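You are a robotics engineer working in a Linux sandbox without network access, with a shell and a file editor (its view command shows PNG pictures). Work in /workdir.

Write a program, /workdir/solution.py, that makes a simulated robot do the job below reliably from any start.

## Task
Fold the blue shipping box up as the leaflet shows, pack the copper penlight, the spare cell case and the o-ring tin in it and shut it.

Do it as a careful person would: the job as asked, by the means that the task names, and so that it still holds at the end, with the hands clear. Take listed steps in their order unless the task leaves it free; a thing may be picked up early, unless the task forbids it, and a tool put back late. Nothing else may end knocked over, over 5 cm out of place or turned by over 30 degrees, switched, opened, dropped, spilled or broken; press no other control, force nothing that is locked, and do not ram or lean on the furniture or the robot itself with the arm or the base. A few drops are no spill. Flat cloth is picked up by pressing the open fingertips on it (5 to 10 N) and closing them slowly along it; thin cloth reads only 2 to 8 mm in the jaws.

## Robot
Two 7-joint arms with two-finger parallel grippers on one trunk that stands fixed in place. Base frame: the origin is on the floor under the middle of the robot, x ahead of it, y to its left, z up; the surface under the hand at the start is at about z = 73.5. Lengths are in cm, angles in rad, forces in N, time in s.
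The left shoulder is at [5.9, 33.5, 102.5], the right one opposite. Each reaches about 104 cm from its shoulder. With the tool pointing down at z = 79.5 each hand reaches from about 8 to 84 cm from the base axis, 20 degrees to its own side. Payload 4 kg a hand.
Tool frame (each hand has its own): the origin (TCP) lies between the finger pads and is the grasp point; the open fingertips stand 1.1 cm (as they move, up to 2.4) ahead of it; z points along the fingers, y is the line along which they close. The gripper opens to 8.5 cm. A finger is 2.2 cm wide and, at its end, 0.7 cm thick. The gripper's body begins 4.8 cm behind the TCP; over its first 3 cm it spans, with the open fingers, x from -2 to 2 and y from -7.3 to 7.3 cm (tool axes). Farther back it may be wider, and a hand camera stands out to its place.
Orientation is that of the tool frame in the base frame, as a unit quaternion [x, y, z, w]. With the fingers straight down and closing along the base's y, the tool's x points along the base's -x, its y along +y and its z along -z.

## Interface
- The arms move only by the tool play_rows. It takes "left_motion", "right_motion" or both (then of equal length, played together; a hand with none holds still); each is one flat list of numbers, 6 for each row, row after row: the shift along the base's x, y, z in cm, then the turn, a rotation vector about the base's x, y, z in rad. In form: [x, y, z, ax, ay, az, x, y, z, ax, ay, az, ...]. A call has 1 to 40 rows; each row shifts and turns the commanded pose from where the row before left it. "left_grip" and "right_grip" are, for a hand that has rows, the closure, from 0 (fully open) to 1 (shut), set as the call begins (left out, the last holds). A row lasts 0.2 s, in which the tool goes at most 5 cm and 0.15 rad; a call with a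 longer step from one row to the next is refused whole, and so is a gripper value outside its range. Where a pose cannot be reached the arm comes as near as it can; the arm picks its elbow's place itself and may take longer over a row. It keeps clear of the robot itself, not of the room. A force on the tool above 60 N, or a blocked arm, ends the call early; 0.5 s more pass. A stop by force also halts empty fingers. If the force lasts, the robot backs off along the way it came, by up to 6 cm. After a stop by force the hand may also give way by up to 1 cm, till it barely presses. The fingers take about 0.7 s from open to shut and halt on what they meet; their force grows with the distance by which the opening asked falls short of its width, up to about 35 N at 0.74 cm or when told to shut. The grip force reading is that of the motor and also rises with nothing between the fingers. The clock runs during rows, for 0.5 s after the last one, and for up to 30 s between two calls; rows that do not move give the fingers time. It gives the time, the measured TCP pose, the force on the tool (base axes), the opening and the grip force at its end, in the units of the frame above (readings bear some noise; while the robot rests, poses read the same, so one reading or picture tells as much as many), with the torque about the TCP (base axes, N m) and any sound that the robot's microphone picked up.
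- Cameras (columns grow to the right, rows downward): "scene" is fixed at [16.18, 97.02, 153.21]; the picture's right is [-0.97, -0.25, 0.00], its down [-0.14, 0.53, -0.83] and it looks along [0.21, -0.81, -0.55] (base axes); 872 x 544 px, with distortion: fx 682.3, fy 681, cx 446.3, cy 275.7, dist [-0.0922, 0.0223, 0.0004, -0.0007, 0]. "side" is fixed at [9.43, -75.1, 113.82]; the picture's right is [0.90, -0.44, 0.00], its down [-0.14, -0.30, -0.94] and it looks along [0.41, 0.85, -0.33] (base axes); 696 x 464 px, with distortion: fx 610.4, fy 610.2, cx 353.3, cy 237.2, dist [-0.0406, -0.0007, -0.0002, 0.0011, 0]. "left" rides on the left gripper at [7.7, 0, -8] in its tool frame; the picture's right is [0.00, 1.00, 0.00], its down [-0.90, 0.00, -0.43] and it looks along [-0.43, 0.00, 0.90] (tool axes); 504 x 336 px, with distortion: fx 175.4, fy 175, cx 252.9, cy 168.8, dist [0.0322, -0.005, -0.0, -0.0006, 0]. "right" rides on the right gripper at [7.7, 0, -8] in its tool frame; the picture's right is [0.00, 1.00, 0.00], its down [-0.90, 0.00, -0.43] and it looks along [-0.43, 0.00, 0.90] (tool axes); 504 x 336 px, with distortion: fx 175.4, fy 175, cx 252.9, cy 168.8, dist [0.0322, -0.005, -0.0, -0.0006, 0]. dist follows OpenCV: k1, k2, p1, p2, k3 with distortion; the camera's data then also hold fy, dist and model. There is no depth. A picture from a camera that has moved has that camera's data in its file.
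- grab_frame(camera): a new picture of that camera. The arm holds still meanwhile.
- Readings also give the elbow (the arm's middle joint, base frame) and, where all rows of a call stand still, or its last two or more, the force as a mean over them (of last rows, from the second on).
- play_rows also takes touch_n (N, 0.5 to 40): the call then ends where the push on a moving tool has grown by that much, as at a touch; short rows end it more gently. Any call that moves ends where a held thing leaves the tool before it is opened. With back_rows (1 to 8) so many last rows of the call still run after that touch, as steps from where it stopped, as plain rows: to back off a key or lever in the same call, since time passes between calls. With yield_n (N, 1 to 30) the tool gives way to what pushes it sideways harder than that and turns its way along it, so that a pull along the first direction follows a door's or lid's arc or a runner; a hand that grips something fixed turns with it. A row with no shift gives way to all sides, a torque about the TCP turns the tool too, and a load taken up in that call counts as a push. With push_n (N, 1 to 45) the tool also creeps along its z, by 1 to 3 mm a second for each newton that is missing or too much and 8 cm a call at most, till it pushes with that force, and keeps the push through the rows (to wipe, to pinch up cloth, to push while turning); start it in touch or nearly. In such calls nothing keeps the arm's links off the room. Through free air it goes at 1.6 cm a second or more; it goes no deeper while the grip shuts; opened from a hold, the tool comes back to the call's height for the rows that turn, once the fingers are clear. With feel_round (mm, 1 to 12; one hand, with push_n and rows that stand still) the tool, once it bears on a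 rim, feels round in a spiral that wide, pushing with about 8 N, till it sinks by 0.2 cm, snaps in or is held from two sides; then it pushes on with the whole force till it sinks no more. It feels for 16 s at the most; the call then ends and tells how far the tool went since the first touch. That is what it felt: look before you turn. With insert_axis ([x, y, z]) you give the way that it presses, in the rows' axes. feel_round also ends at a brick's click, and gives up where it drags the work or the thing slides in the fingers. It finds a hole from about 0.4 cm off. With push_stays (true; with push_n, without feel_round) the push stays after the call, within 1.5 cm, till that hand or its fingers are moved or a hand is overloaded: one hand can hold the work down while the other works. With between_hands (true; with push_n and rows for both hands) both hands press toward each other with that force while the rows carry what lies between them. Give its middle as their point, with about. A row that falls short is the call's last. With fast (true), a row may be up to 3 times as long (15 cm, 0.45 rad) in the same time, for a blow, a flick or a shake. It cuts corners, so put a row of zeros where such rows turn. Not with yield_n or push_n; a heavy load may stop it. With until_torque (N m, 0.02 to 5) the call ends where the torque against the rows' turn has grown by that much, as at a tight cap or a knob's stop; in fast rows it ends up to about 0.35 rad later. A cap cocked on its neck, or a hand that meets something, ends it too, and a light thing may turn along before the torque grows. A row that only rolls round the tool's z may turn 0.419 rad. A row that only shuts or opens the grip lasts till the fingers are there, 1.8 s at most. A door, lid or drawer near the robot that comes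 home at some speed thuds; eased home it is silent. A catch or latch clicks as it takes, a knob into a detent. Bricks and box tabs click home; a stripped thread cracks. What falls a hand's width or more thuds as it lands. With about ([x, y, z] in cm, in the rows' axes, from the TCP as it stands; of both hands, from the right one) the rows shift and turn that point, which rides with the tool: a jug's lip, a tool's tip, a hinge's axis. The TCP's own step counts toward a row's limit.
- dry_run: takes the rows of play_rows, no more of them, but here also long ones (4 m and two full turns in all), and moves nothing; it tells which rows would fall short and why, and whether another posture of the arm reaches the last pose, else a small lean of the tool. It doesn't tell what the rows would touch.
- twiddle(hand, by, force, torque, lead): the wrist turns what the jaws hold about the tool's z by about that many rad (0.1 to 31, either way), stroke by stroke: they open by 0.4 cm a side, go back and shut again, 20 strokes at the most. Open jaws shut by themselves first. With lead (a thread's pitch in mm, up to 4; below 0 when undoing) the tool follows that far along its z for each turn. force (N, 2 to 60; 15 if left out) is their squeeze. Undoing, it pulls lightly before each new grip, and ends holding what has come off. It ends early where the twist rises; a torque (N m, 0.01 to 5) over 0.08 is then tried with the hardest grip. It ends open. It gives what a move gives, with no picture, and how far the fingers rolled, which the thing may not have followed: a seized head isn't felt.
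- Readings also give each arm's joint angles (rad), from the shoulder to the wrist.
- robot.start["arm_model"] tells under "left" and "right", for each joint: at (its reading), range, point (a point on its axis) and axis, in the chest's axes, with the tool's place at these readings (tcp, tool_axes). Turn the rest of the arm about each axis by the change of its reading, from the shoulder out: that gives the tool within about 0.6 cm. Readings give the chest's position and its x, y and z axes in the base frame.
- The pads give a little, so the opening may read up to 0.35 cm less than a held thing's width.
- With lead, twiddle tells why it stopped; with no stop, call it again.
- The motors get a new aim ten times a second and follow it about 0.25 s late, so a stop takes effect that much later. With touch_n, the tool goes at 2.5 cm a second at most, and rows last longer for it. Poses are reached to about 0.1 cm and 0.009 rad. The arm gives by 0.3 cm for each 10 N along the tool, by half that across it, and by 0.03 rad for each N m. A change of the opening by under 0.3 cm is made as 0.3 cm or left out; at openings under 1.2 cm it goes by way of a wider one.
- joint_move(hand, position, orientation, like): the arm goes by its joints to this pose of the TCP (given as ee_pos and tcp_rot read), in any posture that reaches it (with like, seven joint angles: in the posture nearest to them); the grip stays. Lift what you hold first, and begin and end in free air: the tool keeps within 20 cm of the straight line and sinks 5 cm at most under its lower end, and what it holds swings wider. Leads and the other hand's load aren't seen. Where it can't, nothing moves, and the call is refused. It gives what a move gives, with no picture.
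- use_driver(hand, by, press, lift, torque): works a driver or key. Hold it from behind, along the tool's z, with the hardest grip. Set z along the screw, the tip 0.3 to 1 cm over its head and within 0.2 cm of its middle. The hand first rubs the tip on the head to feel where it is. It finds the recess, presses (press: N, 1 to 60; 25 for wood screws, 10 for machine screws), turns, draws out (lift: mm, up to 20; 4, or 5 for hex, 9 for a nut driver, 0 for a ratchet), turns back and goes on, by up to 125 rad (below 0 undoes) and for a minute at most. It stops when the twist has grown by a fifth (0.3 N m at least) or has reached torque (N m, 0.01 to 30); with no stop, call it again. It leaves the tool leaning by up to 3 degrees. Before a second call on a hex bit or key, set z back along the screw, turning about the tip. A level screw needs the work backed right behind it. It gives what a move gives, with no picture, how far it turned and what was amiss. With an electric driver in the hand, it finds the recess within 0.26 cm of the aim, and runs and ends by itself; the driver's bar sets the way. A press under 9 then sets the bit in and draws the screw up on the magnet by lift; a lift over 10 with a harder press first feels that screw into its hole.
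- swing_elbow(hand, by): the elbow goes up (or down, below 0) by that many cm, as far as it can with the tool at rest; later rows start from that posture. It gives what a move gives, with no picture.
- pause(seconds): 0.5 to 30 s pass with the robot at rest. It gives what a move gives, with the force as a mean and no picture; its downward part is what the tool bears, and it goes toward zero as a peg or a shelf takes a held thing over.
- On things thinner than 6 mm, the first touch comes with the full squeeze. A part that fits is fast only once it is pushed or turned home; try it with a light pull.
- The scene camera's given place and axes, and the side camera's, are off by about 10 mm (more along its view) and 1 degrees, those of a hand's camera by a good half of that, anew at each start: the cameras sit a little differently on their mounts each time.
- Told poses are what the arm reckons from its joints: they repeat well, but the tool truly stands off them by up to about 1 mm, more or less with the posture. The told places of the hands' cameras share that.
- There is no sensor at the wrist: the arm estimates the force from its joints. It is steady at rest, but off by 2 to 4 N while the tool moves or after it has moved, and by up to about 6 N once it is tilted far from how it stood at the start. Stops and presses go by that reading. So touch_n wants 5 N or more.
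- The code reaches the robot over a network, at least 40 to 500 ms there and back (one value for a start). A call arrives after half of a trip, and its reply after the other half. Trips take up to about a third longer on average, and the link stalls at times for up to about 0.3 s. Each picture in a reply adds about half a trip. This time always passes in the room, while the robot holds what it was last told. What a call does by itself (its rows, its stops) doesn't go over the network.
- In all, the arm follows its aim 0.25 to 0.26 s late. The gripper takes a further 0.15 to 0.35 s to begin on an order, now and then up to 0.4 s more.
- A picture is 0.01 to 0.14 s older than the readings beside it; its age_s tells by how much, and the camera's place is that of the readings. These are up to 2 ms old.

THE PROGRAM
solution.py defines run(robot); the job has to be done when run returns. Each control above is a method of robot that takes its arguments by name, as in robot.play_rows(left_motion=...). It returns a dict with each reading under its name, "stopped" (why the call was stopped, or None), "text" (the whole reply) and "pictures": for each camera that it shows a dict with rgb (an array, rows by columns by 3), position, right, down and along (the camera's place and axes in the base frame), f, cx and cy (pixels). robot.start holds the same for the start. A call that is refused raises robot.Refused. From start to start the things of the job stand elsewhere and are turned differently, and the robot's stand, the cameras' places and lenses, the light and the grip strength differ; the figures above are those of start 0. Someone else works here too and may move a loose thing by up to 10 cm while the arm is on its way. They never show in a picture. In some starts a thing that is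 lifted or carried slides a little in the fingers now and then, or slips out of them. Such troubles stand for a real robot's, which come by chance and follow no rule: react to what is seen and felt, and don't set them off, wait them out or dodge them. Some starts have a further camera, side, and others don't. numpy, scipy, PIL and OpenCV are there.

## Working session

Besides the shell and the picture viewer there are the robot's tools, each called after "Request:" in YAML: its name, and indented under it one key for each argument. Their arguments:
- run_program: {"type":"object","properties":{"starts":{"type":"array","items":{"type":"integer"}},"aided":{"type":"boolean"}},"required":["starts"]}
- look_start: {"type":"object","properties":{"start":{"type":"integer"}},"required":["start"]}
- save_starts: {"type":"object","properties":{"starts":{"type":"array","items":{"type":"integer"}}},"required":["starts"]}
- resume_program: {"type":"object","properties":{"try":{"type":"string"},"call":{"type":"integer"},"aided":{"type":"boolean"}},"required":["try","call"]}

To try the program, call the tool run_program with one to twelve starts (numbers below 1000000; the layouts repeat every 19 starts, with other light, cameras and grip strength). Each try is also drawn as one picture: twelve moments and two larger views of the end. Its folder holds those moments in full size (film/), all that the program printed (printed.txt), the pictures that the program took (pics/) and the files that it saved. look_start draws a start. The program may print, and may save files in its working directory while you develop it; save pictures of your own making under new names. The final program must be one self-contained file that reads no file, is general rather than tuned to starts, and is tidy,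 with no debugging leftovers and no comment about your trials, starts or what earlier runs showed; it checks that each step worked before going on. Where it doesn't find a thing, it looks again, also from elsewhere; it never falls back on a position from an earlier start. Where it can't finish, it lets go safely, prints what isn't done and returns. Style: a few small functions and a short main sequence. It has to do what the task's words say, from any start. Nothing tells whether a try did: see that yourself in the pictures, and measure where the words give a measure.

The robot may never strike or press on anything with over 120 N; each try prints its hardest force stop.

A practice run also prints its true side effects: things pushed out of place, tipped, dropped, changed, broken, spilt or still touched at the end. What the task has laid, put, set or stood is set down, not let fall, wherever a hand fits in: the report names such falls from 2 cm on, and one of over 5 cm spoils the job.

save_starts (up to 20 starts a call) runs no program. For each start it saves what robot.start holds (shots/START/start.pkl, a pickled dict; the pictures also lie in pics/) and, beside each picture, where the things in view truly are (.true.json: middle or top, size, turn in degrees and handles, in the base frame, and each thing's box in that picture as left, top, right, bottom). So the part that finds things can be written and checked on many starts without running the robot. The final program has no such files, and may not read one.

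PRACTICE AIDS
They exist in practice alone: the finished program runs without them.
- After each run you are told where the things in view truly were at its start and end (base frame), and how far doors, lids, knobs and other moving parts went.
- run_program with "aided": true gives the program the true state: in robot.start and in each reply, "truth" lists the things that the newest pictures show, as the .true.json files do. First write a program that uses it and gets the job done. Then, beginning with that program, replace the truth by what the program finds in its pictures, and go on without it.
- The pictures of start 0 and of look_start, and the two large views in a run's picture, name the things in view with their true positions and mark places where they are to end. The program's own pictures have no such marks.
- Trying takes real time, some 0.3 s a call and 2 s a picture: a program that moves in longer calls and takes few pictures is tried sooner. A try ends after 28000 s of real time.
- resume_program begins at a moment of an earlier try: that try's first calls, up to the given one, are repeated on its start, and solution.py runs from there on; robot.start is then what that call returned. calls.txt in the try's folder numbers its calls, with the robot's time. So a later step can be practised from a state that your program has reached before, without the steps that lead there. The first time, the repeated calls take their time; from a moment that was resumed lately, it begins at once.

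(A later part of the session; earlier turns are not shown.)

```bash
cd /workdir && cat src/a_card.py src/b_view.py src/c_rig.py
```

```text
"""Fold a flat mailer box, pack three things in it and shut it.

Lengths are in cm and angles in degrees. The work frame lies on the table under the
middle of the box's floor: x points to the lid, y to the robot's side of the box, z up.
"""
import re
from collections import namedtuple
from contextlib import suppress
from functools import partial
from itertools import product

import cv2
import numpy as np
from scipy import ndimage
from scipy.optimize import fmin, least_squares
from scipy.spatial.transform import Rotation

TABLE = 73.5
CARD = 0.3
FINGER = 1.1
HAND = 33
REACH = 25.5, 70.5
GRIP_HEIGHT = 0.6
CARRY_HEIGHT = 6.8
SHIFT = 5
NEAR, FAR = 1, -1


class Failed(Exception):
    """A step did not work."""


def cos(angle):
    return np.cos(np.radians(angle))


def sin(angle):
    return np.sin(np.radians(angle))


def wrap(angle, span=360):
    return (angle + span / 2) % span - span / 2


def unit(vector):
    return vector / np.linalg.norm(vector)


def turn(vector):
    return Rotation.from_rotvec(vector, degrees=True).as_matrix()


def axes(heading, mirror=1):
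    return turn([0, 0, heading]) * [1, mirror, 1]


# ---------------------------------------------------------------- the card

def panel(parent, hinge, outward, corners):
    """A panel's parent, its hinge and points round its rim on the flat blank."""
    ring = np.array(corners + corners[:1], float)
    rim = np.vstack([np.linspace(a, b, int(np.linalg.norm(b - a) / 0.5) + 1, endpoint=False)
                     for a, b in zip(ring, ring[1:])])
    points = np.vstack([np.c_[rim, np.full(len(rim), z)] for z in (0, CARD)])
    return parent, np.array([*hinge, CARD / 2]), np.array([outward[1], -outward[0], 0]), points


def make_panels():
    def both(*half):
        return [*half, *[(x, -y) for x, y in reversed(half)]]

    panels = {
        'floor': panel(None, (0, 0), (1, 0), both((-6.15, 9.15), (6.15, 9.15))),
        'front': panel('floor', (-6.15, 0), (-1, 0), both((-6.15, 9.2), (-10.95, 9.2))),
        'top': panel('front', (-10.95, 0), (-1, 0), both((-10.95, 8.85), (-11.61, 8.85))),
        'inner': panel('top', (-11.61, 0), (-1, 0), both((-11.61, 8.85), (-16.33, 8.65))),
        'back': panel('floor', (6.15, 0), (1, 0), both((6.15, 9.2), (10.95, 9.2))),
        'lid': panel('back', (10.95, 0), (1, 0), both((10.95, 8.7), (22.27, 8.7))),
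        'flap': panel('lid', (22.27, 0), (1, 0), both((22.27, 8.2), (26.27, 7.1)))}
    for s in (NEAR, FAR):
        def half(*corners):
            return [(x, s * y) for x, y in corners]

        panels['side', s] = panel('floor', (0, s * 9.15), (0, s), half((-5.83, 9.15), (-5.83, 14), (5.83, 14), (5.83, 9.15)))
        panels['tab', s] = panel('inner', (-16.33, 0), (-1, 0), half((-16.3, 3.3), (-16.6, 3.3), (-16.6, 6.8), (-16.3, 6.8)))
        panels['wing', s] = panel('lid', (0, s * 8.68), (0, s), half(
            (11.6, 8.68), (12.2, 10.1), (13.3, 11.3), (14.6, 12.15), (16.1, 12.7), (19.9, 12.7), (21.5, 8.68)))
        for e, end in ((-1, 11.7), (1, 11.25)):
            panels['ear', s, e] = panel(('side', s), (e * 5.83, 0), (e, 0), half(
                (e * 5.83, 9.4), (e * 5.83, 13.8), (e * (end - 2), 13.8), (e * end, 12.8), (e * end, 9.4)))
    return panels


PANELS = make_panels()


def standing(panels):
    return [points for points in panels if points[:, 2].max() > TABLE + 1]


def card_points(pose, angles, mirror=1):
    """The rim points of each panel in the base frame; pose is x, y and heading."""
    frames, out = {None: (axes(pose[2], mirror), np.array([*pose[:2], TABLE]))}, []
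    for name, (parent, hinge, axis, points) in PANELS.items():
        R, t = frames[parent]
        folded = R @ turn(axis * angles.get(name, 0))
        frames[name] = folded, t + (R - folded) @ hinge
        out.append(points @ folded.T + frames[name][1])
    return out


# ---------------------------------------------------------------- pictures

FINE = 3


class View:
    """A picture with its camera; mount is that camera's shared correction (shift, turn)."""

    def __init__(self, picture, mount, hands=()):
        self.data, self.mount = picture, mount
        self.axes = np.array([picture[key] for key in ('right', 'down', 'along')])
        rgb = picture['rgb'].astype(np.float32)
        grey = rgb[(np.ptp(rgb, axis=2) < 0.22 * rgb.max(2)) & (rgb.min(2) > 60) & (rgb.max(2) < 250)]
        cast = np.median(grey / grey[:, 1:2], axis=0) if len(grey) > 500 else 1
        self.rgb = rgb / cast
        self.blue, self.known, self.distance = self.segment()
        self.known &= self.draw((finger, 1) for finger in hands) == 0

    def segment(self):
        """Where the card is, where no finger hides it, and the signed distance to its edge."""
        r, g, b = cv2.split(cv2.GaussianBlur(self.rgb, (0, 0), 0.8))
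        core = cv2.erode(((b > 1.45 * r + 3) & (g > 1.15 * r)).astype(np.float32), np.ones((3, 3)))
        weight = cv2.GaussianBlur(core, (0, 0), 2)
        level = cv2.GaussianBlur(core * (b - r), (0, 0), 2) / (weight + 1e-6)
        share = np.where(weight > 0.01, (b - r) / (level + 1e-6), 0)
        fine = cv2.resize(np.maximum(share, core * 0.6), None, fx=FINE, fy=FINE) > 0.5
        inside, outside = (cv2.distanceTransform(m.astype(np.uint8), cv2.DIST_L2, 5) for m in (fine, ~fine))
        distance = cv2.GaussianBlur(np.where(fine, 0.5 - inside, outside - 0.5), (0, 0), 1.5) / FINE
        shade = np.median(g[core > 0]) if core.sum() > 2000 else 0.5 * np.median(g)
        dark = (g < 0.8 * shade) & (np.maximum(g, b) < 1.35 * r + 3) & (r < 1.7 * b + 3)
        dark = cv2.dilate(cv2.erode(dark.astype(np.uint8), np.ones((4, 4))), np.ones((11, 11)))
        return fine[1::FINE, 1::FINE], dark == 0, distance

    def project(self, points):
        q = ((points - self.data['position']) @ self.axes.T - self.mount[:3]) @ turn(self.mount[3:])
        x, y = np.moveaxis(q[..., :2] / np.maximum(q[..., 2:], 0.2), -1, 0)
        k1, k2, p1, p2, k3 = self.data.get('dist', np.zeros(5))
        r = np.minimum(x * x + y * y, 3.2)
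        gain = 1 + r * (k1 + r * (k2 + r * k3)) + np.clip(2 * (p1 * y + p2 * x), -0.01, 0.01)
        return np.stack([self.data['f'] * (x * gain + p2 * r) + self.data['cx'],
                         self.data.get('fy', self.data['f']) * (y * gain + p1 * r) + self.data['cy']], -1)

    def draw(self, layers, scale=1):
        """A mask painted with convex bodies, each with its value."""
        mask = np.zeros(np.multiply(self.blue.shape, scale), np.uint8)
        for points, value in layers:
            pixels = ((self.project(points) + 0.5) * scale - 0.5) * 8
            cv2.fillConvexPoly(mask, cv2.convexHull(pixels.round().astype(np.int32)), value, shift=3)
        return mask

    def depth(self, points):
        return np.square(points - self.data['position']).sum(1).mean()

    def facing(self, points):
        """Which of a panel's points belong to the face that is turned to the camera."""
        under, top = map(self.depth, np.split(points, 2))
        return np.repeat([under < top, under >= top], len(points) // 2)

    def faces(self, panels, scale=1):
        """Where the card should look blue: on its faces, but not on its cut edges."""
        panels = sorted(panels, key=self.depth, reverse=True)
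        layers = [(points[self.facing(points)], 1) for points in panels]
        for points in standing(panels):
            layers += [(points, 0), (points[self.facing(points)], 1)]
        return self.draw(layers, scale)

    def outline(self, panels):
        """Which of the panels' points lie in sight on the outline of the blue."""
        pixels = self.project(np.vstack(panels))
        solid = cv2.morphologyEx(self.faces(panels, FINE), cv2.MORPH_OPEN, disc(5))
        solid = cv2.morphologyEx(solid, cv2.MORPH_CLOSE, disc(8))
        rim = sample(cv2.morphologyEx(solid, cv2.MORPH_GRADIENT, disc(2)), pixels, FINE) > 0.5
        return rim & np.concatenate(list(map(self.facing, panels))) & (sample(self.known[3:-3, 3:-3], pixels - 3) > 0.9)

    def misses(self, points):
        return sample(self.distance, self.project(points), FINE, 'nearest')

    def match(self, panels):
        """How many more blue pixels than other pixels the panels' faces cover."""
        covered = self.blue[(self.faces(panels, FINE)[1::FINE, 1::FINE] > 0) & self.known]
        return 2 * np.count_nonzero(covered) - covered.size


def disc(radius):
    return cv2.getStructuringElement(cv2.MORPH_ELLIPSE, (2 * radius + 1,) * 2)


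def sample(image, pixels, scale=1, mode='constant'):
    where = np.moveaxis((pixels[..., ::-1] + 0.5) * scale - 0.5, -1, 0)
    return ndimage.map_coordinates(image, where, float, order=1, mode=mode)


def fit_outline(views, shape, start, spread):
    """Fit shape(values) to the card's edge in the views; gives the values and the share of edge met."""
    values = start = np.array(start, float)
    for reach in (8, 3, 1, 0.7):
        chosen = [view.outline(shape(values)) for view in views]

        def misses(trial):
            points = np.vstack(shape(trial))
            return np.concatenate([view.misses(points[c]) for view, c in zip(views, chosen)])

        values = least_squares(lambda v: np.r_[reach * np.arctan(misses(v) / reach), (v - start) / spread], values,
                               x_scale=spread, ftol=1e-4, max_nfev=15).x
    met = np.abs(misses(values)) < 1.5
    return values, met.sum() / max(met.size, 40)


# ---------------------------------------------------------------- the arms

def tip(width):
    """How far the fingertips stand ahead of the TCP."""
    return np.sqrt(5.75 ** 2 - (width / 2 - 0.57) ** 2) - 3.3


def P(x, y, z, camera, lean=(0, 0), edge=(0, 0)):
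    """A fingertip pose: its place, the hand camera's bearing, the hand's lean along x and y,
    and which point of the fingertips, from their middle, is at that place."""
    return np.array([x, y, z, camera, *lean, *edge], float)


def at_height(pose, z):
    return np.r_[pose[:2], z, pose[3:]]


class Arm:
    def __init__(self, rig, name):
        self.rig, self.name = rig, name
        self.side = 1 if name == 'left' else -1
        self.shoulder = np.array([5.9, 33.5 * self.side, 102.5])
        self.width, self.order, self.mount = self.read('width'), {}, np.zeros(6)
        self.aim, self.at = self.measured(), None

    def read(self, key):
        return np.array(self.rig.reply[f'{self.name}_{key}'])

    def measured(self):
        return self.read('ee_pos'), Rotation.from_quat(self.read('tcp_rot'))

    def force(self):
        return self.read('wrist_force') @ self.rig.axes

    def reaches(self, spots):
        """Whether the upright hand can work at places given in the base frame."""
        distance = np.linalg.norm(np.asarray(spots)[..., :2] - self.shoulder[:2], axis=-1)
        return (distance > REACH[0]) & (distance < REACH[1] - 2)

    def elbow_out(self):
        """How far the elbow stands outside the upright plane through shoulder and hand."""
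        return (self.read('elbow') - self.shoulder) @ unit(np.cross([0, 0, self.side], self.aim[0] - self.shoulder))

    def middle(self):
        """The camera's bearing with the wrist in the middle of its range."""
        return wrap(self.rig.mirror * (-35 * self.side - self.rig.pose[2]) + 90) - 90

    def to_base(self, pose):
        """The TCP's place and rotation; the hand leans further where that keeps the wrist in reach."""
        point, frame = self.rig.to_base(pose[:3]), self.rig.axes @ turn([-pose[5], pose[4], 0])
        wrist = point + HAND * frame[:, 2] - self.shoulder
        missing = np.clip(np.linalg.norm(wrist), *REACH) * unit(wrist) - wrist
        frame = turn(np.degrees(np.cross(frame[:, 2], missing) / HAND)) @ frame
        x, z = frame @ [cos(pose[3]), sin(pose[3]), 0], -frame[:, 2]
        return point + frame @ [-pose[6], -pose[7], tip(self.width)], Rotation.from_matrix(np.c_[x, np.cross(z, x), z])

    def to_work(self, place, rotation):
        up = rotation.apply([0, 0, -1]) @ self.rig.axes
        lean = up[:2] / (np.hypot(*up[:2]) + 1e-9) * np.degrees(np.arccos(min(up[2], 1)))
        x, y, _ = turn([lean[1], -lean[0], 0]) @ (rotation.apply([1, 0, 0]) @ self.rig.axes)
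        point = self.rig.to_work(place + rotation.apply([0, 0, tip(self.width)]))
        return self.in_range(P(*point, np.degrees(np.arctan2(y, x)), lean))

    def in_range(self, pose):
        return np.r_[pose[:3], self.middle() + wrap(pose[3] - self.middle()), pose[4:]]

    def plan(self, path, step=3.4):
        """TCP poses, one to a row, along a path of fingertip poses."""
        poses = []
        for goal in map(self.in_range, path):
            for count in range(int(np.linalg.norm((goal - self.at)[:3]) / step) + 2, 300):
                leg = [self.to_base(pose) for pose in np.linspace(self.at, goal, count)]
                shifts, turns = np.linalg.norm(np.reshape(differences(leg), (-1, 2, 3)), axis=2).T
                if shifts.max() < 3.4 and turns.max() < 0.13:
                    break
            poses += leg[1:]
            self.at = goal
        return poses

    def set_fingers(self, width, grip=None):
        """With the next move the fingers go to a width, or squeeze a thing of that width with grip 1."""
        self.width, self.order = width, {f'{self.name}_grip': grip or float(np.clip(1 - width / 8.5, 0, 1))}

    def move(self, *path, width=None, grip=None, **how):
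        if width is not None:
            self.set_fingers(width, grip)
        self.rig.move({self: path or [self.at]}, **how)

    def approach(self, *path, **how):
        """Move through free air and note the arm's sag, which the next move takes out."""
        self.move(*path, wait=1, **how)
        self.aim = self.measured()

    def raised(self, height):
        return at_height(self.at, max(height, self.at[2]))

    def fingers(self):
        """Blocks round the two fingers."""
        (place, rotation), half = self.measured(), self.read('width') / 2
        return [place + rotation.apply([(x, side * (half + y), tip(2 * half) + z) for x in (-1.6, 1.6)
                                        for y in (-0.5, 1.6) for z in (0.4, -4)]) for side in (1, -1)]


def differences(poses):
    return [np.r_[q - p, (b * a.inv()).as_rotvec()] for (p, a), (q, b) in zip(poses, poses[1:])]


class Rig:
    """The robot, the work frame and what is known of the card."""

    def __init__(self, robot):
        self.robot, self.reply, self.heard = robot, robot.start, ''
        self.arms = [Arm(self, 'left'), Arm(self, 'right')]
        self.angles, self.places, self.free = {}, {}, None

    def set_frame(self, pose, mirror=None):
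        self.pose, self.mirror = np.array(pose, float), mirror or self.mirror
        self.axes = axes(pose[2], self.mirror)
        self.back, self.front = self.arms[::self.mirror]
        for arm in self.arms:
            arm.at = arm.to_work(*arm.aim)

    def to_base(self, point):
        return point @ self.axes.T + [*self.pose[:2], TABLE]

    def to_work(self, point):
        return (point - np.array([*self.pose[:2], TABLE])) @ self.axes

    def above(self, spot, height, camera):
        """An upright pose over a place given in the base frame."""
        return P(*self.to_work(np.r_[spot[:2], 0])[:2], height, camera)

    def ahead(self):
        """The bearing that points away from the robot."""
        return -self.mirror * self.pose[2]

    def locked(self):
        return 'click' in self.heard

    def offset(self):
        """The x of the card's middle, which shifts when the front wall is rolled in."""
        return 4.85 + SHIFT * self.locked()

    def middle(self):
        return self.to_base(np.array([self.offset(), 0, 0]))[:2]

    def other(self, arm):
        return self.arms[arm is self.arms[0]]

    def note(self, reply):
        self.reply = reply
        self.heard += str(reply.get('heard') or '')

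    def play(self, plans, **options):
        """Send the arms through their TCP poses; raises Failed where an arm is held up."""
        row, count, moving = 0, max(map(len, plans.values())), list(plans)
        plans = {arm: plans.get(arm, [arm.aim]) for arm in self.arms}
        while row < count:
            motions = {}
            for arm, poses in plans.items():
                poses = [arm.aim] + (poses + poses[-1:] * count)[row:min(row + 40, count)]
                if arm in moving or poses[-1] is not arm.aim:
                    motions |= {f'{arm.name}_motion': np.ravel(differences(poses)).tolist(), **arm.order}
                    arm.order = {}
                arm.aim = poses[-1]
            self.note(self.robot.play_rows(**motions, **options))
            stopped = self.reply['stopped'] or next((key for key in self.reply if 'out of reach' in key), '')
            row += 40
            if stopped:
                for arm in self.arms:
                    arm.aim = arm.measured()
                if 'left the tool' not in stopped:
                    self.set_frame(self.pose)
                    raise Failed(stopped)
                done = re.search(r'row (\d+)', stopped)
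                row = min(row - 41 + int(done[1]) if done else row, count - 1)

    def move(self, paths, step=3.4, wait=0, **options):
        plans = {arm: arm.plan(path, step) for arm, path in paths.items()}
        self.play({arm: poses + poses[-1:] * wait for arm, poses in plans.items()}, **options)

    def card(self, pose=None, changes=()):
        return card_points(self.pose if pose is None else pose, {**self.angles, **dict(changes)}, self.mirror)

    def place_arm(self, arm, pose):
        """Go to a pose by the joints, into a posture with the elbow out and the wrist free."""
        arm.at = arm.in_range(pose)
        place, rotation = arm.to_base(arm.at)
        roll = np.radians(arm.middle() - arm.at[3]) * arm.side * self.mirror
        with suppress(self.robot.Refused):
            self.note(self.robot.joint_move(hand=arm.name, position=place.tolist(), orientation=rotation.as_quat().tolist(),
                                            like=[-0.2, 0.5, -0.8, 1.45, 0.35, 1.35, float(roll)]))
        for each in self.arms:
            each.aim = each.measured()
        self.set_frame(self.pose)

    def hover(self, goals, height):
        """Bring free hands to a height over their goals. Wrists roll by the joints, as rows would swing the elbows."""
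        for arm, goal in goals.items():
            if abs(arm.in_range(goal)[3] - arm.at[3]) > 35 or not 2 < arm.elbow_out() < 22:
                if arm.at[2] < 19:
                    arm.move(arm.raised(20))
                self.place_arm(arm, P(*arm.at[:3], goal[3]))
        self.move({arm: [arm.raised(height), at_height(goal, height)] for arm, goal in goals.items()})

    def look(self, *arms):
        return [View(self.robot.grab_frame(camera=arm.name)['pictures'][arm.name], arm.mount, arm.fingers())
                for arm in arms or self.arms]
```

```bash
cd /workdir && cat src/d_find.py src/z_dev.py mk.sh lg.sh sm.sh last.sh res.py dev.py
```

```text
# ---------------------------------------------------------------- finding things

CELL = 0.25
GRID = np.stack(np.meshgrid(np.arange(5, 90, CELL), np.arange(-60, 60, CELL), indexing='ij'), -1)

Thing = namedtuple('Thing', 'name length width hues saturation patch slot')
THINGS = (Thing('copper penlight', 9.4, 2.3, (5, 27), 0.5, (9.4, 2.0, 1.0), (3.25, 2.0)),
          Thing('spare cell case', 7.2, 4.0, (105, 170), 0.28, (7.4, 4.3, 1.4), (-1.1, 3.4)),
          Thing('o-ring tin', 4.9, 4.9, (42, 66), 0.35, (3.7, 3.7, 1.8), (-0.2, -4.9)))


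def from_above(view, image, height=0):
    """An image of the view as it lies on the grid, on a level plane at some height."""
    pixels = view.project(np.dstack([GRID, np.full(GRID.shape[:2], TABLE + height)]))
    return cv2.remap(image.astype(np.float32), pixels.astype(np.float32), None, cv2.INTER_LINEAR)


def vote(views, test, height=0):
    """For each grid cell, the share of the views of it in which it passes a test."""
    total = sum(from_above(view, np.dstack([test(view) & view.known, view.known]), height) for view in views)
    return total[..., 0] / np.maximum(total[..., 1], 1)


def footprint(bodies):
    mask = np.zeros(GRID.shape[:2], np.uint8)
    for points in bodies:
        cells = ((points[:, :2] - GRID[0, 0]) / CELL)[:, ::-1].round().astype(np.int32)
        cv2.fillConvexPoly(mask, cv2.convexHull(cells), 1)
    return mask > 0


def clearance(free):
    return cv2.distanceTransform(free.astype(np.uint8), cv2.DIST_L2, 5) * CELL


def bridged(mask, radius):
    """The mask with its narrow gaps filled."""
    return clearance(clearance(~mask) < radius) >= radius


def contours(mask):
    return cv2.findContours(mask.astype(np.uint8), cv2.RETR_EXTERNAL, cv2.CHAIN_APPROX_NONE)[0]


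def thing_points(thing, place):
    """The corners of a thing's outline, or points round it where it is round."""
    ring = np.arange(0, 360, 45)
    corners = np.c_[cos(ring), sin(ring)].round(6 if thing.length == thing.width else 0) * [thing.length / 2, thing.width / 2]
    return corners @ axes(place[2])[:2, :2].T + place[:2]


def plain(view):
    """Pixels of the bare grey table."""
    rgb = cv2.GaussianBlur(view.rgb, (0, 0), 1.2) + 5
    slope = np.hypot(*np.gradient(np.log(rgb.mean(2))))
    return (np.ptp(rgb, axis=2) < 0.14 * rgb.max(2)) & (slope < 0.025)


def coloured(hues, least, view):
    """Pixels of a colour, with labels and glints amid them filled in."""
    hue, saturation, value = cv2.split(cv2.cvtColor(cv2.GaussianBlur(view.rgb, (0, 0), 0.7), cv2.COLOR_RGB2HSV))
    mask = (hue > hues[0]) & (hue < hues[1]) & (saturation > least) & (value > 30)
    mask = cv2.morphologyEx((mask & view.known).astype(np.uint8), cv2.MORPH_CLOSE, np.ones((5, 5)))
    for contour in contours(mask):
        if cv2.contourArea(contour) < 20000:
            cv2.fillConvexPoly(mask, cv2.convexHull(contour), 1)
    return mask > 0


def find_thing(views, thing, tolerance=0.25):
    """The thing's x, y and bearing from the patch of its colour that is nearest to it in size."""
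    warm = vote(views, lambda view: view.rgb[..., 0] > 1.2 * view.rgb[..., 2])
    vivid, pale = (vote(views, partial(coloured, thing.hues, share * thing.saturation), thing.patch[2]) > 0.45
                   for share in (1, 0.6))
    found = []
    for contour in contours(vivid) + contours(pale) + contours(bridged(vivid, 2.6)):
        points = GRID[contour[:, 0, 1], contour[:, 0, 0]].astype(np.float32)
        centre, size, bearing = cv2.minAreaRect(points)
        misfit = np.abs(np.sort(size)[::-1] + CELL - thing.patch[:2]).sum() / sum(thing.patch[:2])
        if misfit < tolerance:
            ring = np.abs(clearance(~footprint([points])) - 2) < 0.7
            found.append((misfit + warm[ring].mean() / 2, *centre, bearing + 90 * (size[0] < size[1])))
    return np.array(min(found)[1:]) if found and min(found)[0] < 0.35 else None


def search_blank(views):
    """The flat blank's rough pose, wherever it lies on the table."""
    seen = vote(views, lambda view: view.blue) - vote(views, lambda view: ~view.blue)
    centre, found = np.array(GRID.shape[:2]) // 2, []
    for heading in range(0, 360, 4):
        card = footprint(card_points([*GRID[tuple(centre)], heading], {}))
        pattern = 2.0 * card - (clearance(~card) < 1.5)
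        score = cv2.filter2D(seen[::2, ::2], -1, pattern[::2, ::2], borderType=cv2.BORDER_CONSTANT)
        found.append((score.max(), *GRID[::2, ::2].reshape(-1, 2)[score.argmax()], heading))
    return np.array(max(found)[1:])


def free_table(views, bodies):
    """The stretch of bare table on which the bodies lie, with their own places counted as bare."""
    share = np.maximum(vote(views, plain), clearance(~footprint(bodies)) < 2)
    taken = ndimage.binary_propagation(ndimage.binary_opening(share < 0.4), mask=share < 0.9)
    labels = ndimage.label(~bridged(taken, 4))[0]
    return labels == np.median(labels[footprint(bodies[:1])])


# ================= DEV LAYER
import pickle, traceback, sys
np.set_printoptions(precision=2,suppress=True,linewidth=200)
def log(*a):
    with open('log.txt','a') as f: f.write(' '.join(map(str,a))+'\n')
def fmt(v,n=2): return ','.join(f'{x:.{n}f}' for x in v)
class Spy:
    def __init__(s,robot): s.r=robot; s.start=robot.start; s.Refused=robot.Refused; s.n=0; s.T={}; s.shown={}; s.hard={}; s.rig=None; s.shots=[]; s.upd(robot.start)
    def upd(s,o):
        s.fresh={t['name'].replace('blue shipping box','').strip() or 'box':t for t in o.get('truth',[])}; s.T.update(s.fresh)
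    def names(s):
        m=getattr(s.rig,'mirror',1); N={'front wall':'front','wall top':'top','inner wall':'inner','back wall':'back','lid':'lid','lid flap':'flap'}
        for w,k in (('left',m),('right',-m)): N.update({f'{w} side':('side',k),f'{w} front ear':('ear',k,-1),f'{w} back ear':('ear',k,1),f'{w} lid wing':('wing',k)})
        return N
    def state(s):
        out=[]; b=s.fresh.get('box'); g=s.rig
        if b and hasattr(g,'pose'):
            d=g.to_work(np.array(b['centre'])); dy=g.mirror*wrap(b['yaw']+90-g.pose[2])
            now=np.r_[d[:2],dy/5,b['tilt']/5]
            if np.abs(now-s.shown.get('box',9)).max()>.14: out.append(f"box {fmt(d[:2],1)} {dy:.0f}"+(f" tilt{b['tilt']}" if b['tilt'] else '')); s.shown['box']=now
        for k,v in s.names().items():
            if k in s.fresh and abs(s.fresh[k]['now']-s.shown.get(k,0))>1.9: out.append(f"{short(v)}={s.fresh[k]['now']:.0f}"); s.shown[k]=s.fresh[k]['now']
        return '| '+' '.join(out)
    def __getattr__(s,name):
        def call(**kw):
            o=getattr(s.r,name)(**kw); s.n+=1; s.upd(o); g=s.rig
            st=[f for f in traceback.extract_stack() if f.name not in('call','play','move','approach','look','<listcomp>','<lambda>','pause','place_arm','hover')][-1]
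            t=f'[{s.n}] {o.get("time",0):.0f}s {st.name}'
            if name=='grab_frame':
                t+=' look '+kw['camera'][0]
                if hasattr(g,'pose'):
                    s.shots.append(dict(n=s.n,cam=kw['camera'],truth=dict(s.T),fresh=list(s.fresh),pose=g.pose,mirror=g.mirror,angles=dict(g.angles),mounts={a.name:a.mount.copy() for a in g.arms},widths=[a.width for a in g.arms],stack=[f.name for f in traceback.extract_stack()][-7:]))
                    pickle.dump(s.shots,open('shots.pkl','wb'))
            else:
                old=g.reply; g.reply=o
                for a in g.arms:
                    if a.name+'_motion' in kw or kw.get('hand')==a.name:
                        p,R=a.measured(); pw,Rw=a.to_base(a.at); loc=Rw.inv().apply(g.to_base(a.at[:3])-pw); loc[2]=tip(a.read('width'))
                        t+=f" {'b' if a is g.back else 'f'}:{fmt(g.to_work(p+R.apply(loc)))} F {fmt(a.force(),0)} w{a.read('width'):.1f} e{a.elbow_out():.0f}"
                        j=a.read('joint angles')
                        if ALLJ[0] or (np.abs(j)>[2.85,2,2.85,2.35,2.85,1.9,2.85]).any() or j[3]<.4: t+=' J '+fmt(j)
                    elif np.abs(a.force()).max()>6: t+=f' (oth {fmt(a.force(),0)})'
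                g.reply=old
            for key in o:
                if not key.startswith(('left_','right_','chest','left joints','right joints','stopped in','stops so')) and (not key.startswith('hardest') or o[key]!=s.hard.get(key) and not s.hard.update({key:o[key]})) and key not in('text','time','truth','pictures') and o[key]: t+=f' !! {key}: {o[key]}'
            log(t,s.state())
            return o
        return call
_init=Rig.__init__
def _new(self,robot): robot.rig=self; _init(self,robot)
Rig.__init__=_new
def short(v):
    if isinstance(v,str): return {'front':'FW','top':'TOP','inner':'IW','back':'BW','lid':'LID','flap':'FLAP'}[v]
    return ('n' if v[1]>0 else 'f')+{'side':'S','wing':'W','ear':'E'}[v[0]]+('' if len(v)<3 else 'b' if v[2]>0 else 'f')
def dev(main):
    def wrapped(robot):
        try: main(Spy(robot))
        except SystemError as e: log("END",e)
        except Exception: log(traceback.format_exc()[-900:])
    return wrapped
_fit=fit_outline
def fit_outline(*a):
    v,q=_fit(*a); log('   fit',fmt(v[:3]),fmt(v[3:],2 if len(a[0])>2 else 0),f'met {q:.2f}'); return v,q
_find=find_thing
def find_thing(views,thing,**a):
    p=_find(views,thing,**a); t=SPY[0].T.get(thing.name,{})
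    if sys._getframe(1).f_code.co_name!='observe' or p is not None and np.hypot(*(p-SPY[0].rig.places[thing])[:2])>1: log('   find',thing.name,None if p is None else fmt(p),'true',t.get('centre'),t.get('yaw',0)+90,t.get('tilt'))
    return p
_locate=locate
def locate(rig,views,folds):
    ok=_locate(rig,views,folds); names=list(rig.angles); s=rig.robot; N={v:k for k,v in s.names().items()}; b=s.T.get('box')
    if b: log('   err',fmt(rig.to_work(np.array(b['centre']))[:2]),f"{wrap(b['yaw']+90-rig.pose[2]):.1f}",*[f"{short(n)} {rig.angles[n]:.0f}/{s.T.get(N[n],{}).get('now',-1):.0f}" for n in names if n in folds or abs(rig.angles[n]-s.T.get(N[n],{}).get('now',rig.angles[n]))>8])
    else: log('   angles',fmt(rig.pose),*[f"{short(n)} {rig.angles[n]:.0f}" for n in names[-2:]])
    return ok
SPY=[]; ALLJ=[0]
def print(*a): log('PRINT',*a)
def dev(main):
    def wrapped(robot):
        SPY[:]=[Spy(robot)]
        try: main(SPY[0])
        except SystemError as e: log("END",e)
        except Exception: log(traceback.format_exc()[-900:])
    return wrapped
import zlib,base64
OMIT=[]; STEP=[0]; RESUME=None; STOP=99; TRIES=[9]
_attempt=attempt; _survey=survey; _inspect=inspect
def survey(rig):
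    if RESUME is None: return _survey(rig)
    S=pickle.loads(zlib.decompress(base64.b64decode(RESUME)))
    rig.angles,rig.free,rig.heard=S['angles'],S['free'],S['heard']; rig.places=dict(zip(THINGS,S['places']))
    for a,m,w in zip(rig.arms,S['mounts'],S['widths']): a.mount[:]=m; a.width=w
    rig.angles={k:(v if v<110 else 75) for k,v in rig.angles.items()}
    rig.set_frame(S['pose'],S['mirror']); rig.skip=S['step']; rig.robot.n=S['n']
def attempt(rig,what,step,*a,**k):
    STEP[0]={'pack the copper penlight':13,'pack the spare cell case':14,'pack the o-ring tin':15,'shut the lid':16}.get(what,STEP[0]+1)
    if STEP[0]<getattr(rig,'skip',0) or STEP[0] in OMIT: return
    rig.skip=0
    if STEP[0]>STOP: raise SystemError('stop')
    log(f'== step {STEP[0]} call {rig.robot.n}',what)
    S=dict(step=STEP[0],n=rig.robot.n,angles=rig.angles,free=rig.free,heard=rig.heard,places=[rig.places[t] for t in THINGS],mounts=[a.mount for a in rig.arms],widths=[a.width for a in rig.arms],pose=rig.pose,mirror=rig.mirror)
    open(f'state{STEP[0]}.txt','w').write(base64.b64encode(zlib.compress(pickle.dumps(S))).decode())
    n=[0]
    def counted():
        n[0]+=1
        if n[0]>TRIES[0]: raise SystemError('no more tries')
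        step()
    return _attempt(rig,what,counted,*a,**k)
#!/bin/bash
# mk.sh [main-file]: dev build
cat /workdir/src/[a-z]_*.py ${1:-/dev/null} > /workdir/solution.py; echo 'run=dev(run)' >> /workdir/solution.py; python3 -c "import sys; sys.path.insert(0,'/workdir'); import solution"
#!/bin/bash
d=${1:+/workdir/runs/$1}; grep -v ' look [lr] | $\|stand_back.*| $\|begin.*| $' ${d:-$(/workdir/last.sh)}/log.txt | sed 's/ w0.0//g; s/^   fit .* met/   met/' | cut -c1-${2:-260}
#!/bin/bash
# summary of the last N runs
for d in $(/workdir/last.sh ${1:-1}); do echo "#### $d"; awk '/^== step/{step=$0;next} /PRINT|END|Error|Traceback|!! |line [0-9]/{if($0~/heard: click, click \|/)next; if(step){print step;step=""} print}' $d/log.txt | sed 's/ w0.0//g; s/; the commanded pose is now the measured one//; s/(the readings are from after the stop)//' | cut -c1-${2:-250}; grep -o '^\[[0-9]*\] [1-9][0-9]*s' $d/log.txt | tail -1; done
#!/bin/bash
ls -d /workdir/runs/* | tail -${1:-1}
# res.py rundir step [stop] [tries]: build solution.py resuming at that step
import sys,pickle,zlib,base64,os
t=open(f'/workdir/runs/{sys.argv[1]}/state{sys.argv[2]}.txt').read(); S=pickle.loads(zlib.decompress(base64.b64decode(t)))
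extra=open('/workdir/extra.py').read() if len(sys.argv)>5 else ''
open('/workdir/m.py','w').write(f'RESUME="{t}"\nSTOP={sys.argv[3] if len(sys.argv)>3 else 99}\nTRIES[0]={sys.argv[4] if len(sys.argv)>4 else 9}\n'+extra)
os.system('/workdir/mk.sh /workdir/m.py'); print('resume',sys.argv[1],'call',S['n'])
import sys,glob,json,time,os
src=''.join(open(f).read() for f in sorted(glob.glob('/workdir/src/[a-y]_*.py')))
exec(compile(src,'core','exec'))
from vis import load
np.set_printoptions(precision=2,suppress=True,linewidth=200)
def truth0(s):
    T={}
    for f in glob.glob(f'/workdir/shots/{s%19}/pics/*.true.json'):
        for t in json.load(open(f))['things']: T[t['name']]=t
    return T
def overlay(v,bodies,sc=2):
    im=cv2.resize(v.data['rgb'],None,fx=sc,fy=sc,interpolation=cv2.INTER_CUBIC)
    k=cv2.resize(v.known.astype(np.uint8),None,fx=sc,fy=sc)==0
    im[k]=im[k]*.7+np.array([50,0,0])
    d=cv2.resize(v.distance,im.shape[1::-1])<0
    cs,_=cv2.findContours(d.astype(np.uint8),cv2.RETR_LIST,cv2.CHAIN_APPROX_NONE); cv2.drawContours(im,cs,-1,(255,255,0),1)
    c=v.outline(bodies); P=np.vstack(bodies)
    for p,m in zip(v.project(P[c]),v.misses(P[c])):
        cv2.circle(im,tuple((((p+.5)*sc-.5)*8).astype(int).tolist()),12,(0,255,0) if abs(m)<1.5 else (255,0,0),-1,cv2.LINE_AA,3)
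    return im
def show(ims,cols=2):
    ims=list(ims)
    while len(ims)%cols: ims.append(ims[0]*0)
    cv2.imwrite('/tmp/m.png',np.vstack([np.hstack(ims[i:i+cols]) for i in range(0,len(ims),cols)])[:,:,::-1])
def fingers(pic,w):
    C=np.array([pic[k] for k in ('right','down','along')]).T
    Rt=C@np.array([[0,1,0],[-.903,0,-.43],[-.43,0,.903]]); place=pic['position']-Rt@[7.7,0,-8]; half=w/2
    return [place+np.array([(x, side * (half + y), tip(2 * half) + z) for x in (-1.6, 1.6) for y in (-0.5, 1.6) for z in (0.4, -4)])@Rt.T for side in (1,-1)]
def sub(f,a,b):
    f='/workdir/src/'+[x for x in os.listdir('/workdir/src') if x.startswith(f+'_')][0]; s=open(f).read(); assert s.count(a)==1,(f,a,s.count(a)); open(f,'w').write(s.replace(a,b))
import pickle
def run_shots(run):
    """list of (shot, picture) of a run"""
    d=f'/workdir/runs/{run}'; S=pickle.load(open(d+'/shots.pkl','rb')); F=sorted(glob.glob(d+'/pics/*.png'))
    F=[f for f in F if not os.path.basename(f).startswith('000_')][-len(S):]
    return [(s,load(f[:-4])) for s,f in zip(S,F)]
def view_of(s,p):
    return View(p,s['mounts'][s['cam']].copy(),fingers(p,float(s['widths'][s['cam']=='right'])))
def true_state(s):
    m=s['mirror']; T=s['truth']; N={'front wall':'front','wall top':'top','inner wall':'inner','back wall':'back','lid':'lid','lid flap':'flap'}
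    for w,k in (('left',m),('right',-m)): N.update({f'{w} side':('side',k),f'{w} front ear':('ear',k,-1),f'{w} back ear':('ear',k,1),f'{w} lid wing':('wing',k)})
    b=T['box']; return np.array([*b['centre'][:2],b['yaw']+90]),{v:T[k]['now'] for k,v in N.items() if k in T}
```

```bash
cd /workdir && echo 'TRIES[0]=3' > m.py && ./mk.sh m.py
```

```text
(no output)
```

Request:
run_program:
  starts: [60,49,38,39]
  aided: true

```text
start 60: the program ran to its end; ended at 803 s after 335 calls; force stops 0; side effects: none; picture: runs/059_start60/film.png
truly, at the start (base frame, cm): blue shipping box middle [46.7, -9.8, 73.6], turned 77.0 degrees; copper penlight middle [43.6, 12.9, 74.5], turned -69.0 degrees; blue shipping box inside top [46.5, -9.7, 73.8], turned 77.0 degrees; spare cell case middle [52.5, -34.2, 74.4], turned -34.0 degrees; o-ring tin middle [29.0, -25.5, 74.4], turned -114.0 degrees; lamp thumb nut middle [41.5, -60.0, 82.3], turned -90.0 degrees; burnt board middle [50.5, -46.5, 74.9], turned -90.0 degrees; front frame middle [41.5, -65.0, 81.1], turned -90.0 degrees; ribbed parts rest middle [40.0, -46.5, 74.1], turned -90.0 degrees; cover pane middle [41.5, -65.0, 80.4], turned -90.0 degrees; reflector block middle [41.5, -65.0, 79.2], turned -90.0 degrees; spacer plate middle [41.5, -65.0, 78.0], turned -90.0 degrees; new board middle [41.5, -65.0, 77.5], turned -90.0 degrees; blue shipping box right back ear middle [41.0, 3.4, 73.6], turned to 0.0 degrees (shut 90.0, open 0.0); blue shipping box right lid wing middle [32.6, 4.2, 73.6], turned to 0.0 degrees (shut 90.0, open 0.0); blue shipping box back wall middle [38.3, -7.8, 73.6], turned to -0.0 degrees (shut 90.0, open 0.0)
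truly, at the end (base frame, cm): blue shipping box middle [40.5, -21.2, 73.6], turned -1.0 degrees; copper penlight middle [39.1, -18.8, 74.8], turned -91.0 degrees; blue shipping box inside top [40.5, -21.1, 73.8], turned -1.0 degrees; spare cell case middle [37.0, -22.8, 74.7], turned -92.0 degrees; o-ring tin middle [45.3, -21.8, 74.7], turned -113.0 degrees; blue shipping box wall top middle [40.4, -27.1, 78.5], turned to 78.3 degrees (shut 90.0, open 0.0); blue shipping box lid middle [40.5, -20.5, 78.3], turned to 93.9 degrees (shut 90.0, open 0.0); blue shipping box inner wall middle [40.4, -26.7, 76.2], turned to 100.6 degrees (shut 90.0, open 0.0); blue shipping box lid flap middle [40.4, -26.3, 76.2], turned to 85.8 degrees (shut 90.0, open 0.0); blue shipping box front wall middle [40.4, -27.4, 76.1], turned to 89.5 degrees (shut 90.0, open 0.0); blue shipping box right front ear middle [46.6, -27.2, 76.0], turned to 89.6 degrees (shut 90.0, open 0.0); blue shipping box left front ear middle [34.1, -26.9, 76.0], turned to 89.6 degrees (shut 90.0, open 0.0); blue shipping box right lid wing middle [49.2, -20.9, 76.5], turned to 90.3 degrees (shut 90.0, open 0.0); blue shipping box left lid wing middle [31.8, -20.6, 76.5], turned to 90.8 degrees (shut 90.0, open 0.0); blue shipping box right side middle [49.6, -21.4, 76.1], turned to 90.2 degrees (shut 90.0, open 0.0); blue shipping box left side middle [31.3, -21.0, 76.1], turned to 90.3 degrees (shut 90.0, open 0.0)
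truly, parts that move: blue shipping box right back ear turns from 90 (shut) to 0 (open) degrees: 0 at the start, -18.5 to 158.6 on the way, 86.7 at the end; blue shipping box right lid wing turns from 90 (shut) to 0 (open) degrees: 0 at the start, 0 to 159.9 on the way, 90.3 at the end; blue shipping box back wall turns from 90 (shut) to 0 (open) degrees: -0 at the start, -1.1 to 90.6 on the way, 87.5 at the end; blue shipping box left back ear turns from 90 (shut) to 0 (open) degrees: 0 at the start, -21.5 to 157.9 on the way, 86.7 at the end; blue shipping box left side turns from 90 (shut) to 0 (open) degrees: 0 at the start, 0 to 143.8 on the way, 90.3 at the end; blue shipping box left lid wing turns from 90 (shut) to 0 (open) degrees: 0 at the start, 0 to 160.8 on the way, 90.8 at the end; blue shipping box left front ear turns from 90 (shut) to 0 (open) degrees: -0 at the start, -21.6 to 157.2 on the way, 89.6 at the end; blue shipping box front wall turns from 90 (shut) to 0 (open) degrees: -0 at the start, -0.1 to 92.1 on the way, 89.5 at the end

start 49: the program ran to its end; ended at 768 s after 424 calls; force stops 0; side effects: none; picture: runs/059_start49/film.png
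truly, at the start (base frame, cm): blue shipping box middle [46.7, -9.4, 73.6], turned 75.0 degrees; copper penlight middle [42.5, 16.3, 74.5], turned 45.0 degrees; blue shipping box inside top [46.5, -9.4, 73.8], turned 75.0 degrees; spare cell case middle [29.9, -27.8, 74.4], turned 31.0 degrees; o-ring tin middle [44.6, -31.7, 74.4], turned -63.0 degrees; lamp thumb nut middle [46.5, -55.0, 82.3], turned -90.0 degrees; blue shipping box right side middle [49.8, 1.7, 73.6], turned to 0.0 degrees (shut 90.0, open 0.0); burnt board middle [55.5, -41.5, 74.9], turned -90.0 degrees; blue shipping box right front ear middle [58.2, -0.6, 73.6], turned to -0.0 degrees (shut 90.0, open 0.0); ribbed parts rest middle [45.0, -41.5, 74.1], turned -90.0 degrees; front frame middle [46.5, -60.0, 81.1], turned -90.0 degrees; blue shipping box right back ear middle [41.5, 3.9, 73.6], turned to 0.0 degrees (shut 90.0, open 0.0); cover pane middle [46.5, -60.0, 80.4], turned -90.0 degrees; reflector block middle [46.5, -60.0, 79.2], turned -90.0 degrees; yellow fuse middle [50.5, 29.5, 75.6], turned -90.0 degrees; spacer plate middle [46.5, -60.0, 78.0], turned -90.0 degrees
truly, at the end (base frame, cm): blue shipping box middle [43.9, -10.9, 73.7], turned 0.0 degrees; copper penlight middle [60.8, 16.5, 74.5], turned 45.0 degrees; blue shipping box inside top [43.9, -10.7, 73.8], turned 0.0 degrees; spare cell case middle [29.9, 18.0, 74.4], turned 49.0 degrees; o-ring tin middle [60.6, -30.0, 74.4], turned -108.0 degrees; blue shipping box left front ear middle [37.3, -17.0, 76.5], turned to 86.3 degrees (shut 90.0, open 0.0); blue shipping box right front ear middle [53.6, -19.6, 76.0], turned to -5.5 degrees (shut 90.0, open 0.0); blue shipping box wall top middle [44.0, -22.2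, 73.7], turned to 0.0 degrees (shut 90.0, open 0.0); blue shipping box front wall middle [44.0, -19.5, 73.7], turned to 0.0 degrees (shut 90.0, open 0.0); blue shipping box lid middle [43.8, 5.7, 73.7], turned to 0.1 degrees (shut 90.0, open 0.0); blue shipping box inner wall middle [44.0, -24.9, 73.7], turned to -0.0 degrees (shut 90.0, open 0.0); blue shipping box lid flap middle [43.8, 13.3, 73.7], turned to -0.0 degrees (shut 90.0, open 0.0); blue shipping box right side middle [53.3, -10.9, 76.1], turned to 84.5 degrees (shut 90.0, open 0.0); blue shipping box left side middle [34.4, -11.0, 76.0], turned to 80.8 degrees (shut 90.0, open 0.0); blue shipping box right lid wing middle [54.3, 6.0, 73.7], turned to 0.0 degrees (shut 90.0, open 0.0); blue shipping box right back ear middle [53.5, -2.4, 76.0], turned to -5.5 degrees (shut 90.0, open 0.0)
truly, parts that move: blue shipping box right side turns from 90 (shut) to 0 (open) degrees: 0 at the start, 0 to 142.4 on the way, 84.5 at the end; blue shipping box right front ear turns from 90 (shut) to 0 (open) degrees: -0 at the start, -17.6 to -0 on the way, -5.5 at the end; blue shipping box right back ear turns from 90 (shut) to 0 (open) degrees: 0 at the start, -17.5 to 0.1 on the way, -5.5 at the end; blue shipping box left side turns from 90 (shut) to 0 (open) degrees: 0 at the start, 0 to 143.6 on the way, 80.8 at the end; blue shipping box left back ear turns from 90 (shut) to 0 (open) degrees: 0 at the start, -20.9 to 0.2 on the way, -8.2 at the end; blue shipping box right lid wing turns from 90 (shut) to 0 (open) degrees: 0 at the start, 0 to 0 on the way, 0 at the end; blue shipping box left front ear turns from 90 (shut) to 0 (open) degrees: -0 at the start, -20.9 to 158.5 on the way, 86.3 at the end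; blue shipping box back wall turns from 90 (shut) to 0 (open) degrees: -0 at the start, -0.1 to 0.1 on the way, -0 at the end

start 38: the program ran to its end; ended at 730 s after 301 calls; force stops 0; side effects: none; picture: runs/059_start38/film.png
truly, at the start (base frame, cm): blue shipping box middle [45.1, 3.6, 73.6], turned -109.0 degrees; copper penlight middle [46.0, 21.4, 74.5], turned 96.0 degrees; blue shipping box inside top [45.3, 3.5, 73.8], turned -109.0 degrees; spare cell case middle [56.2, -19.9, 74.4], turned 113.0 degrees; o-ring tin middle [32.2, -21.8, 74.4], turned 18.0 degrees; yellow fuse middle [50.5, 34.5, 75.6], turned -90.0 degrees; blue shipping box left side middle [48.9, 14.5, 73.6], turned to 0.0 degrees (shut 90.0, open 0.0); blue shipping box left front ear middle [40.6, 17.3, 73.6], turned to -0.0 degrees (shut 90.0, open 0.0); fuse stand middle [50.5, 34.5, 74.2], turned -90.0 degrees; blue shipping box right back ear middle [49.4, -10.1, 73.6], turned to 0.0 degrees (shut 90.0, open 0.0); pack cell middle [37.6, 35.8, 77.1], turned -90.0 degrees; blue shipping box right lid wing middle [57.7, -11.8, 73.6], turned to 0.0 degrees (shut 90.0, open 0.0); blue shipping box left back ear middle [57.0, 11.7, 73.6], turned to 0.0 degrees (shut 90.0, open 0.0); burnt board middle [55.5, -36.5, 74.9], turned -90.0 degrees; pack cell middle [33.4, 35.8, 77.1], turned -90.0 degrees; spacer sleeve middle [46.0, 41.5, 75.8], turned -90.0 degrees
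truly, at the end (base frame, cm): blue shipping box middle [43.4, 9.1, 73.6], turned -180.0 degrees; copper penlight middle [41.5, 5.3, 74.8], turned 91.0 degrees; blue shipping box inside top [43.4, 9.0, 73.8], turned -180.0 degrees; spare cell case middle [40.1, 10.1, 74.7], turned 89.0 degrees; o-ring tin middle [48.3, 9.2, 74.7], turned -24.0 degrees; blue shipping box wall top middle [43.4, 15.0, 78.5], turned to 79.2 degrees (shut 90.0, open 0.0); blue shipping box lid middle [43.4, 8.4, 78.3], turned to 94.1 degrees (shut 90.0, open 0.0); blue shipping box inner wall middle [43.4, 14.6, 76.2], turned to 99.8 degrees (shut 90.0, open 0.0); blue shipping box lid flap middle [43.4, 14.1, 76.2], turned to 85.6 degrees (shut 90.0, open 0.0); blue shipping box front wall middle [43.4, 15.3, 76.1], turned to 89.5 degrees (shut 90.0, open 0.0); blue shipping box right front ear middle [37.1, 14.9, 76.1], turned to 89.6 degrees (shut 90.0, open 0.0); blue shipping box left front ear middle [49.6, 15.0, 76.0], turned to 89.6 degrees (shut 90.0, open 0.0); blue shipping box right lid wing middle [34.6, 8.6, 76.5], turned to 88.9 degrees (shut 90.0, open 0.0); blue shipping box left lid wing middle [52.1, 8.7, 76.5], turned to 89.2 degrees (shut 90.0, open 0.0); blue shipping box right side middle [34.2, 9.1, 76.1], turned to 90.0 degrees (shut 90.0, open 0.0); blue shipping box left side middle [52.5, 9.2, 76.1], turned to 90.1 degrees (shut 90.0, open 0.0)
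truly, parts that move: blue shipping box left side turns from 90 (shut) to 0 (open) degrees: 0 at the start, 0 to 143.3 on the way, 90.1 at the end; blue shipping box left front ear turns from 90 (shut) to 0 (open) degrees: -0 at the start, -20.1 to 157.5 on the way, 89.6 at the end; blue shipping box right back ear turns from 90 (shut) to 0 (open) degrees: 0 at the start, -13.3 to 157.6 on the way, 86.4 at the end; blue shipping box right lid wing turns from 90 (shut) to 0 (open) degrees: 0 at the start, 0 to 157.5 on the way, 88.9 at the end; blue shipping box left back ear turns from 90 (shut) to 0 (open) degrees: 0 at the start, -20 to 159.3 on the way, 89.9 at the end; blue shipping box front wall turns from 90 (shut) to 0 (open) degrees: -0 at the start, -0.1 to 92.3 on the way, 89.5 at the end; blue shipping box wall top turns from 90 (shut) to 0 (open) degrees: -0 at the start, -0 to 81.4 on the way, 79.2 at the end; blue shipping box inner wall turns from 90 (shut) to 0 (open) degrees: -0 at the start, -0 to 137.3 on the way, 99.8 at the end

start 39: the program ran to its end; ended at 730 s after 297 calls; force stops 0; side effects: none; picture: runs/059_start39/film.png
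truly, at the start (base frame, cm): blue shipping box middle [40.0, 2.0, 73.6], turned -66.0 degrees; copper penlight middle [50.3, 24.7, 74.5], turned -78.0 degrees; blue shipping box inside top [40.1, 2.1, 73.8], turned -66.0 degrees; spare cell case middle [54.3, -20.0, 74.4], turned -41.0 degrees; o-ring tin middle [34.1, -19.3, 74.4], turned 94.0 degrees; blue shipping box left lid wing middle [51.2, 18.4, 73.6], turned to 0.0 degrees (shut 90.0, open 0.0); blue shipping box left back ear middle [43.1, 16.0, 73.6], turned to 0.0 degrees (shut 90.0, open 0.0); burnt board middle [50.5, -31.5, 74.9], turned -90.0 degrees; blue shipping box lid middle [55.2, 8.7, 73.6], turned to -0.0 degrees (shut 90.0, open 0.0); blue shipping box lid flap middle [62.1, 11.8, 73.6], turned to 0.0 degrees (shut 90.0, open 0.0); blue shipping box back wall middle [47.8, 5.5, 73.6], turned to -0.0 degrees (shut 90.0, open 0.0); lamp thumb nut middle [41.5, -45.0, 82.3], turned -90.0 degrees; ribbed parts rest middle [40.0, -31.5, 74.1], turned -90.0 degrees; blue shipping box right side middle [44.6, -8.6, 73.6], turned to 0.0 degrees (shut 90.0, open 0.0); blue shipping box left side middle [35.3, 12.6, 73.6], turned to 0.0 degrees (shut 90.0, open 0.0); blue shipping box right front ear middle [36.6, -12.1, 73.6], turned to -0.0 degrees (shut 90.0, open 0.0)
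truly, at the end (base frame, cm): blue shipping box middle [41.0, -7.0, 73.6], turned 0.0 degrees; copper penlight middle [39.0, -3.5, 74.8], turned -94.0 degrees; blue shipping box inside top [41.0, -6.8, 73.8], turned 0.0 degrees; spare cell case middle [37.5, -8.3, 74.7], turned -91.0 degrees; o-ring tin middle [45.8, -7.6, 74.7], turned 11.0 degrees; blue shipping box wall top middle [40.9, -12.8, 78.5], turned to 78.4 degrees (shut 90.0, open 0.0); blue shipping box lid middle [41.0, -6.3, 78.4], turned to 93.3 degrees (shut 90.0, open 0.0); blue shipping box lid flap middle [40.9, -12.0, 76.3], turned to 86.4 degrees (shut 90.0, open 0.0); blue shipping box inner wall middle [40.9, -12.5, 76.2], turned to 100.6 degrees (shut 90.0, open 0.0); blue shipping box front wall middle [40.9, -13.2, 76.1], turned to 89.5 degrees (shut 90.0, open 0.0); blue shipping box left front ear middle [34.7, -12.8, 76.0], turned to 89.6 degrees (shut 90.0, open 0.0); blue shipping box right front ear middle [47.1, -12.9, 76.0], turned to 89.6 degrees (shut 90.0, open 0.0); blue shipping box left lid wing middle [32.3, -6.5, 76.6], turned to 89.9 degrees (shut 90.0, open 0.0); blue shipping box right lid wing middle [49.6, -6.6, 76.6], turned to 91.2 degrees (shut 90.0, open 0.0); blue shipping box left side middle [31.8, -6.9, 76.1], turned to 90.1 degrees (shut 90.0, open 0.0); blue shipping box right side middle [50.1, -7.0, 76.1], turned to 90.1 degrees (shut 90.0, open 0.0)
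truly, parts that move: blue shipping box left lid wing turns from 90 (shut) to 0 (open) degrees: 0 at the start, 0 to 159.5 on the way, 89.9 at the end; blue shipping box left back ear turns from 90 (shut) to 0 (open) degrees: 0 at the start, -18.7 to 159.4 on the way, 86.9 at the end; blue shipping box lid turns from 90 (shut) to 0 (open) degrees: -0 at the start, -0.3 to 93.3 on the way, 93.3 at the end; blue shipping box lid flap turns from 90 (shut) to 0 (open) degrees: 0 at the start, 0 to 142.9 on the way, 86.4 at the end; blue shipping box back wall turns from 90 (shut) to 0 (open) degrees: -0 at the start, -0.9 to 90.6 on the way, 87.4 at the end; blue shipping box right side turns from 90 (shut) to 0 (open) degrees: 0 at the start, 0 to 142.3 on the way, 90.1 at the end; blue shipping box left side turns from 90 (shut) to 0 (open) degrees: 0 at the start, 0 to 142.8 on the way, 90.1 at the end; blue shipping box right front ear turns from 90 (shut) to 0 (open) degrees: -0 at the start, -17.6 to 156.5 on the way, 89.6 at the end
```

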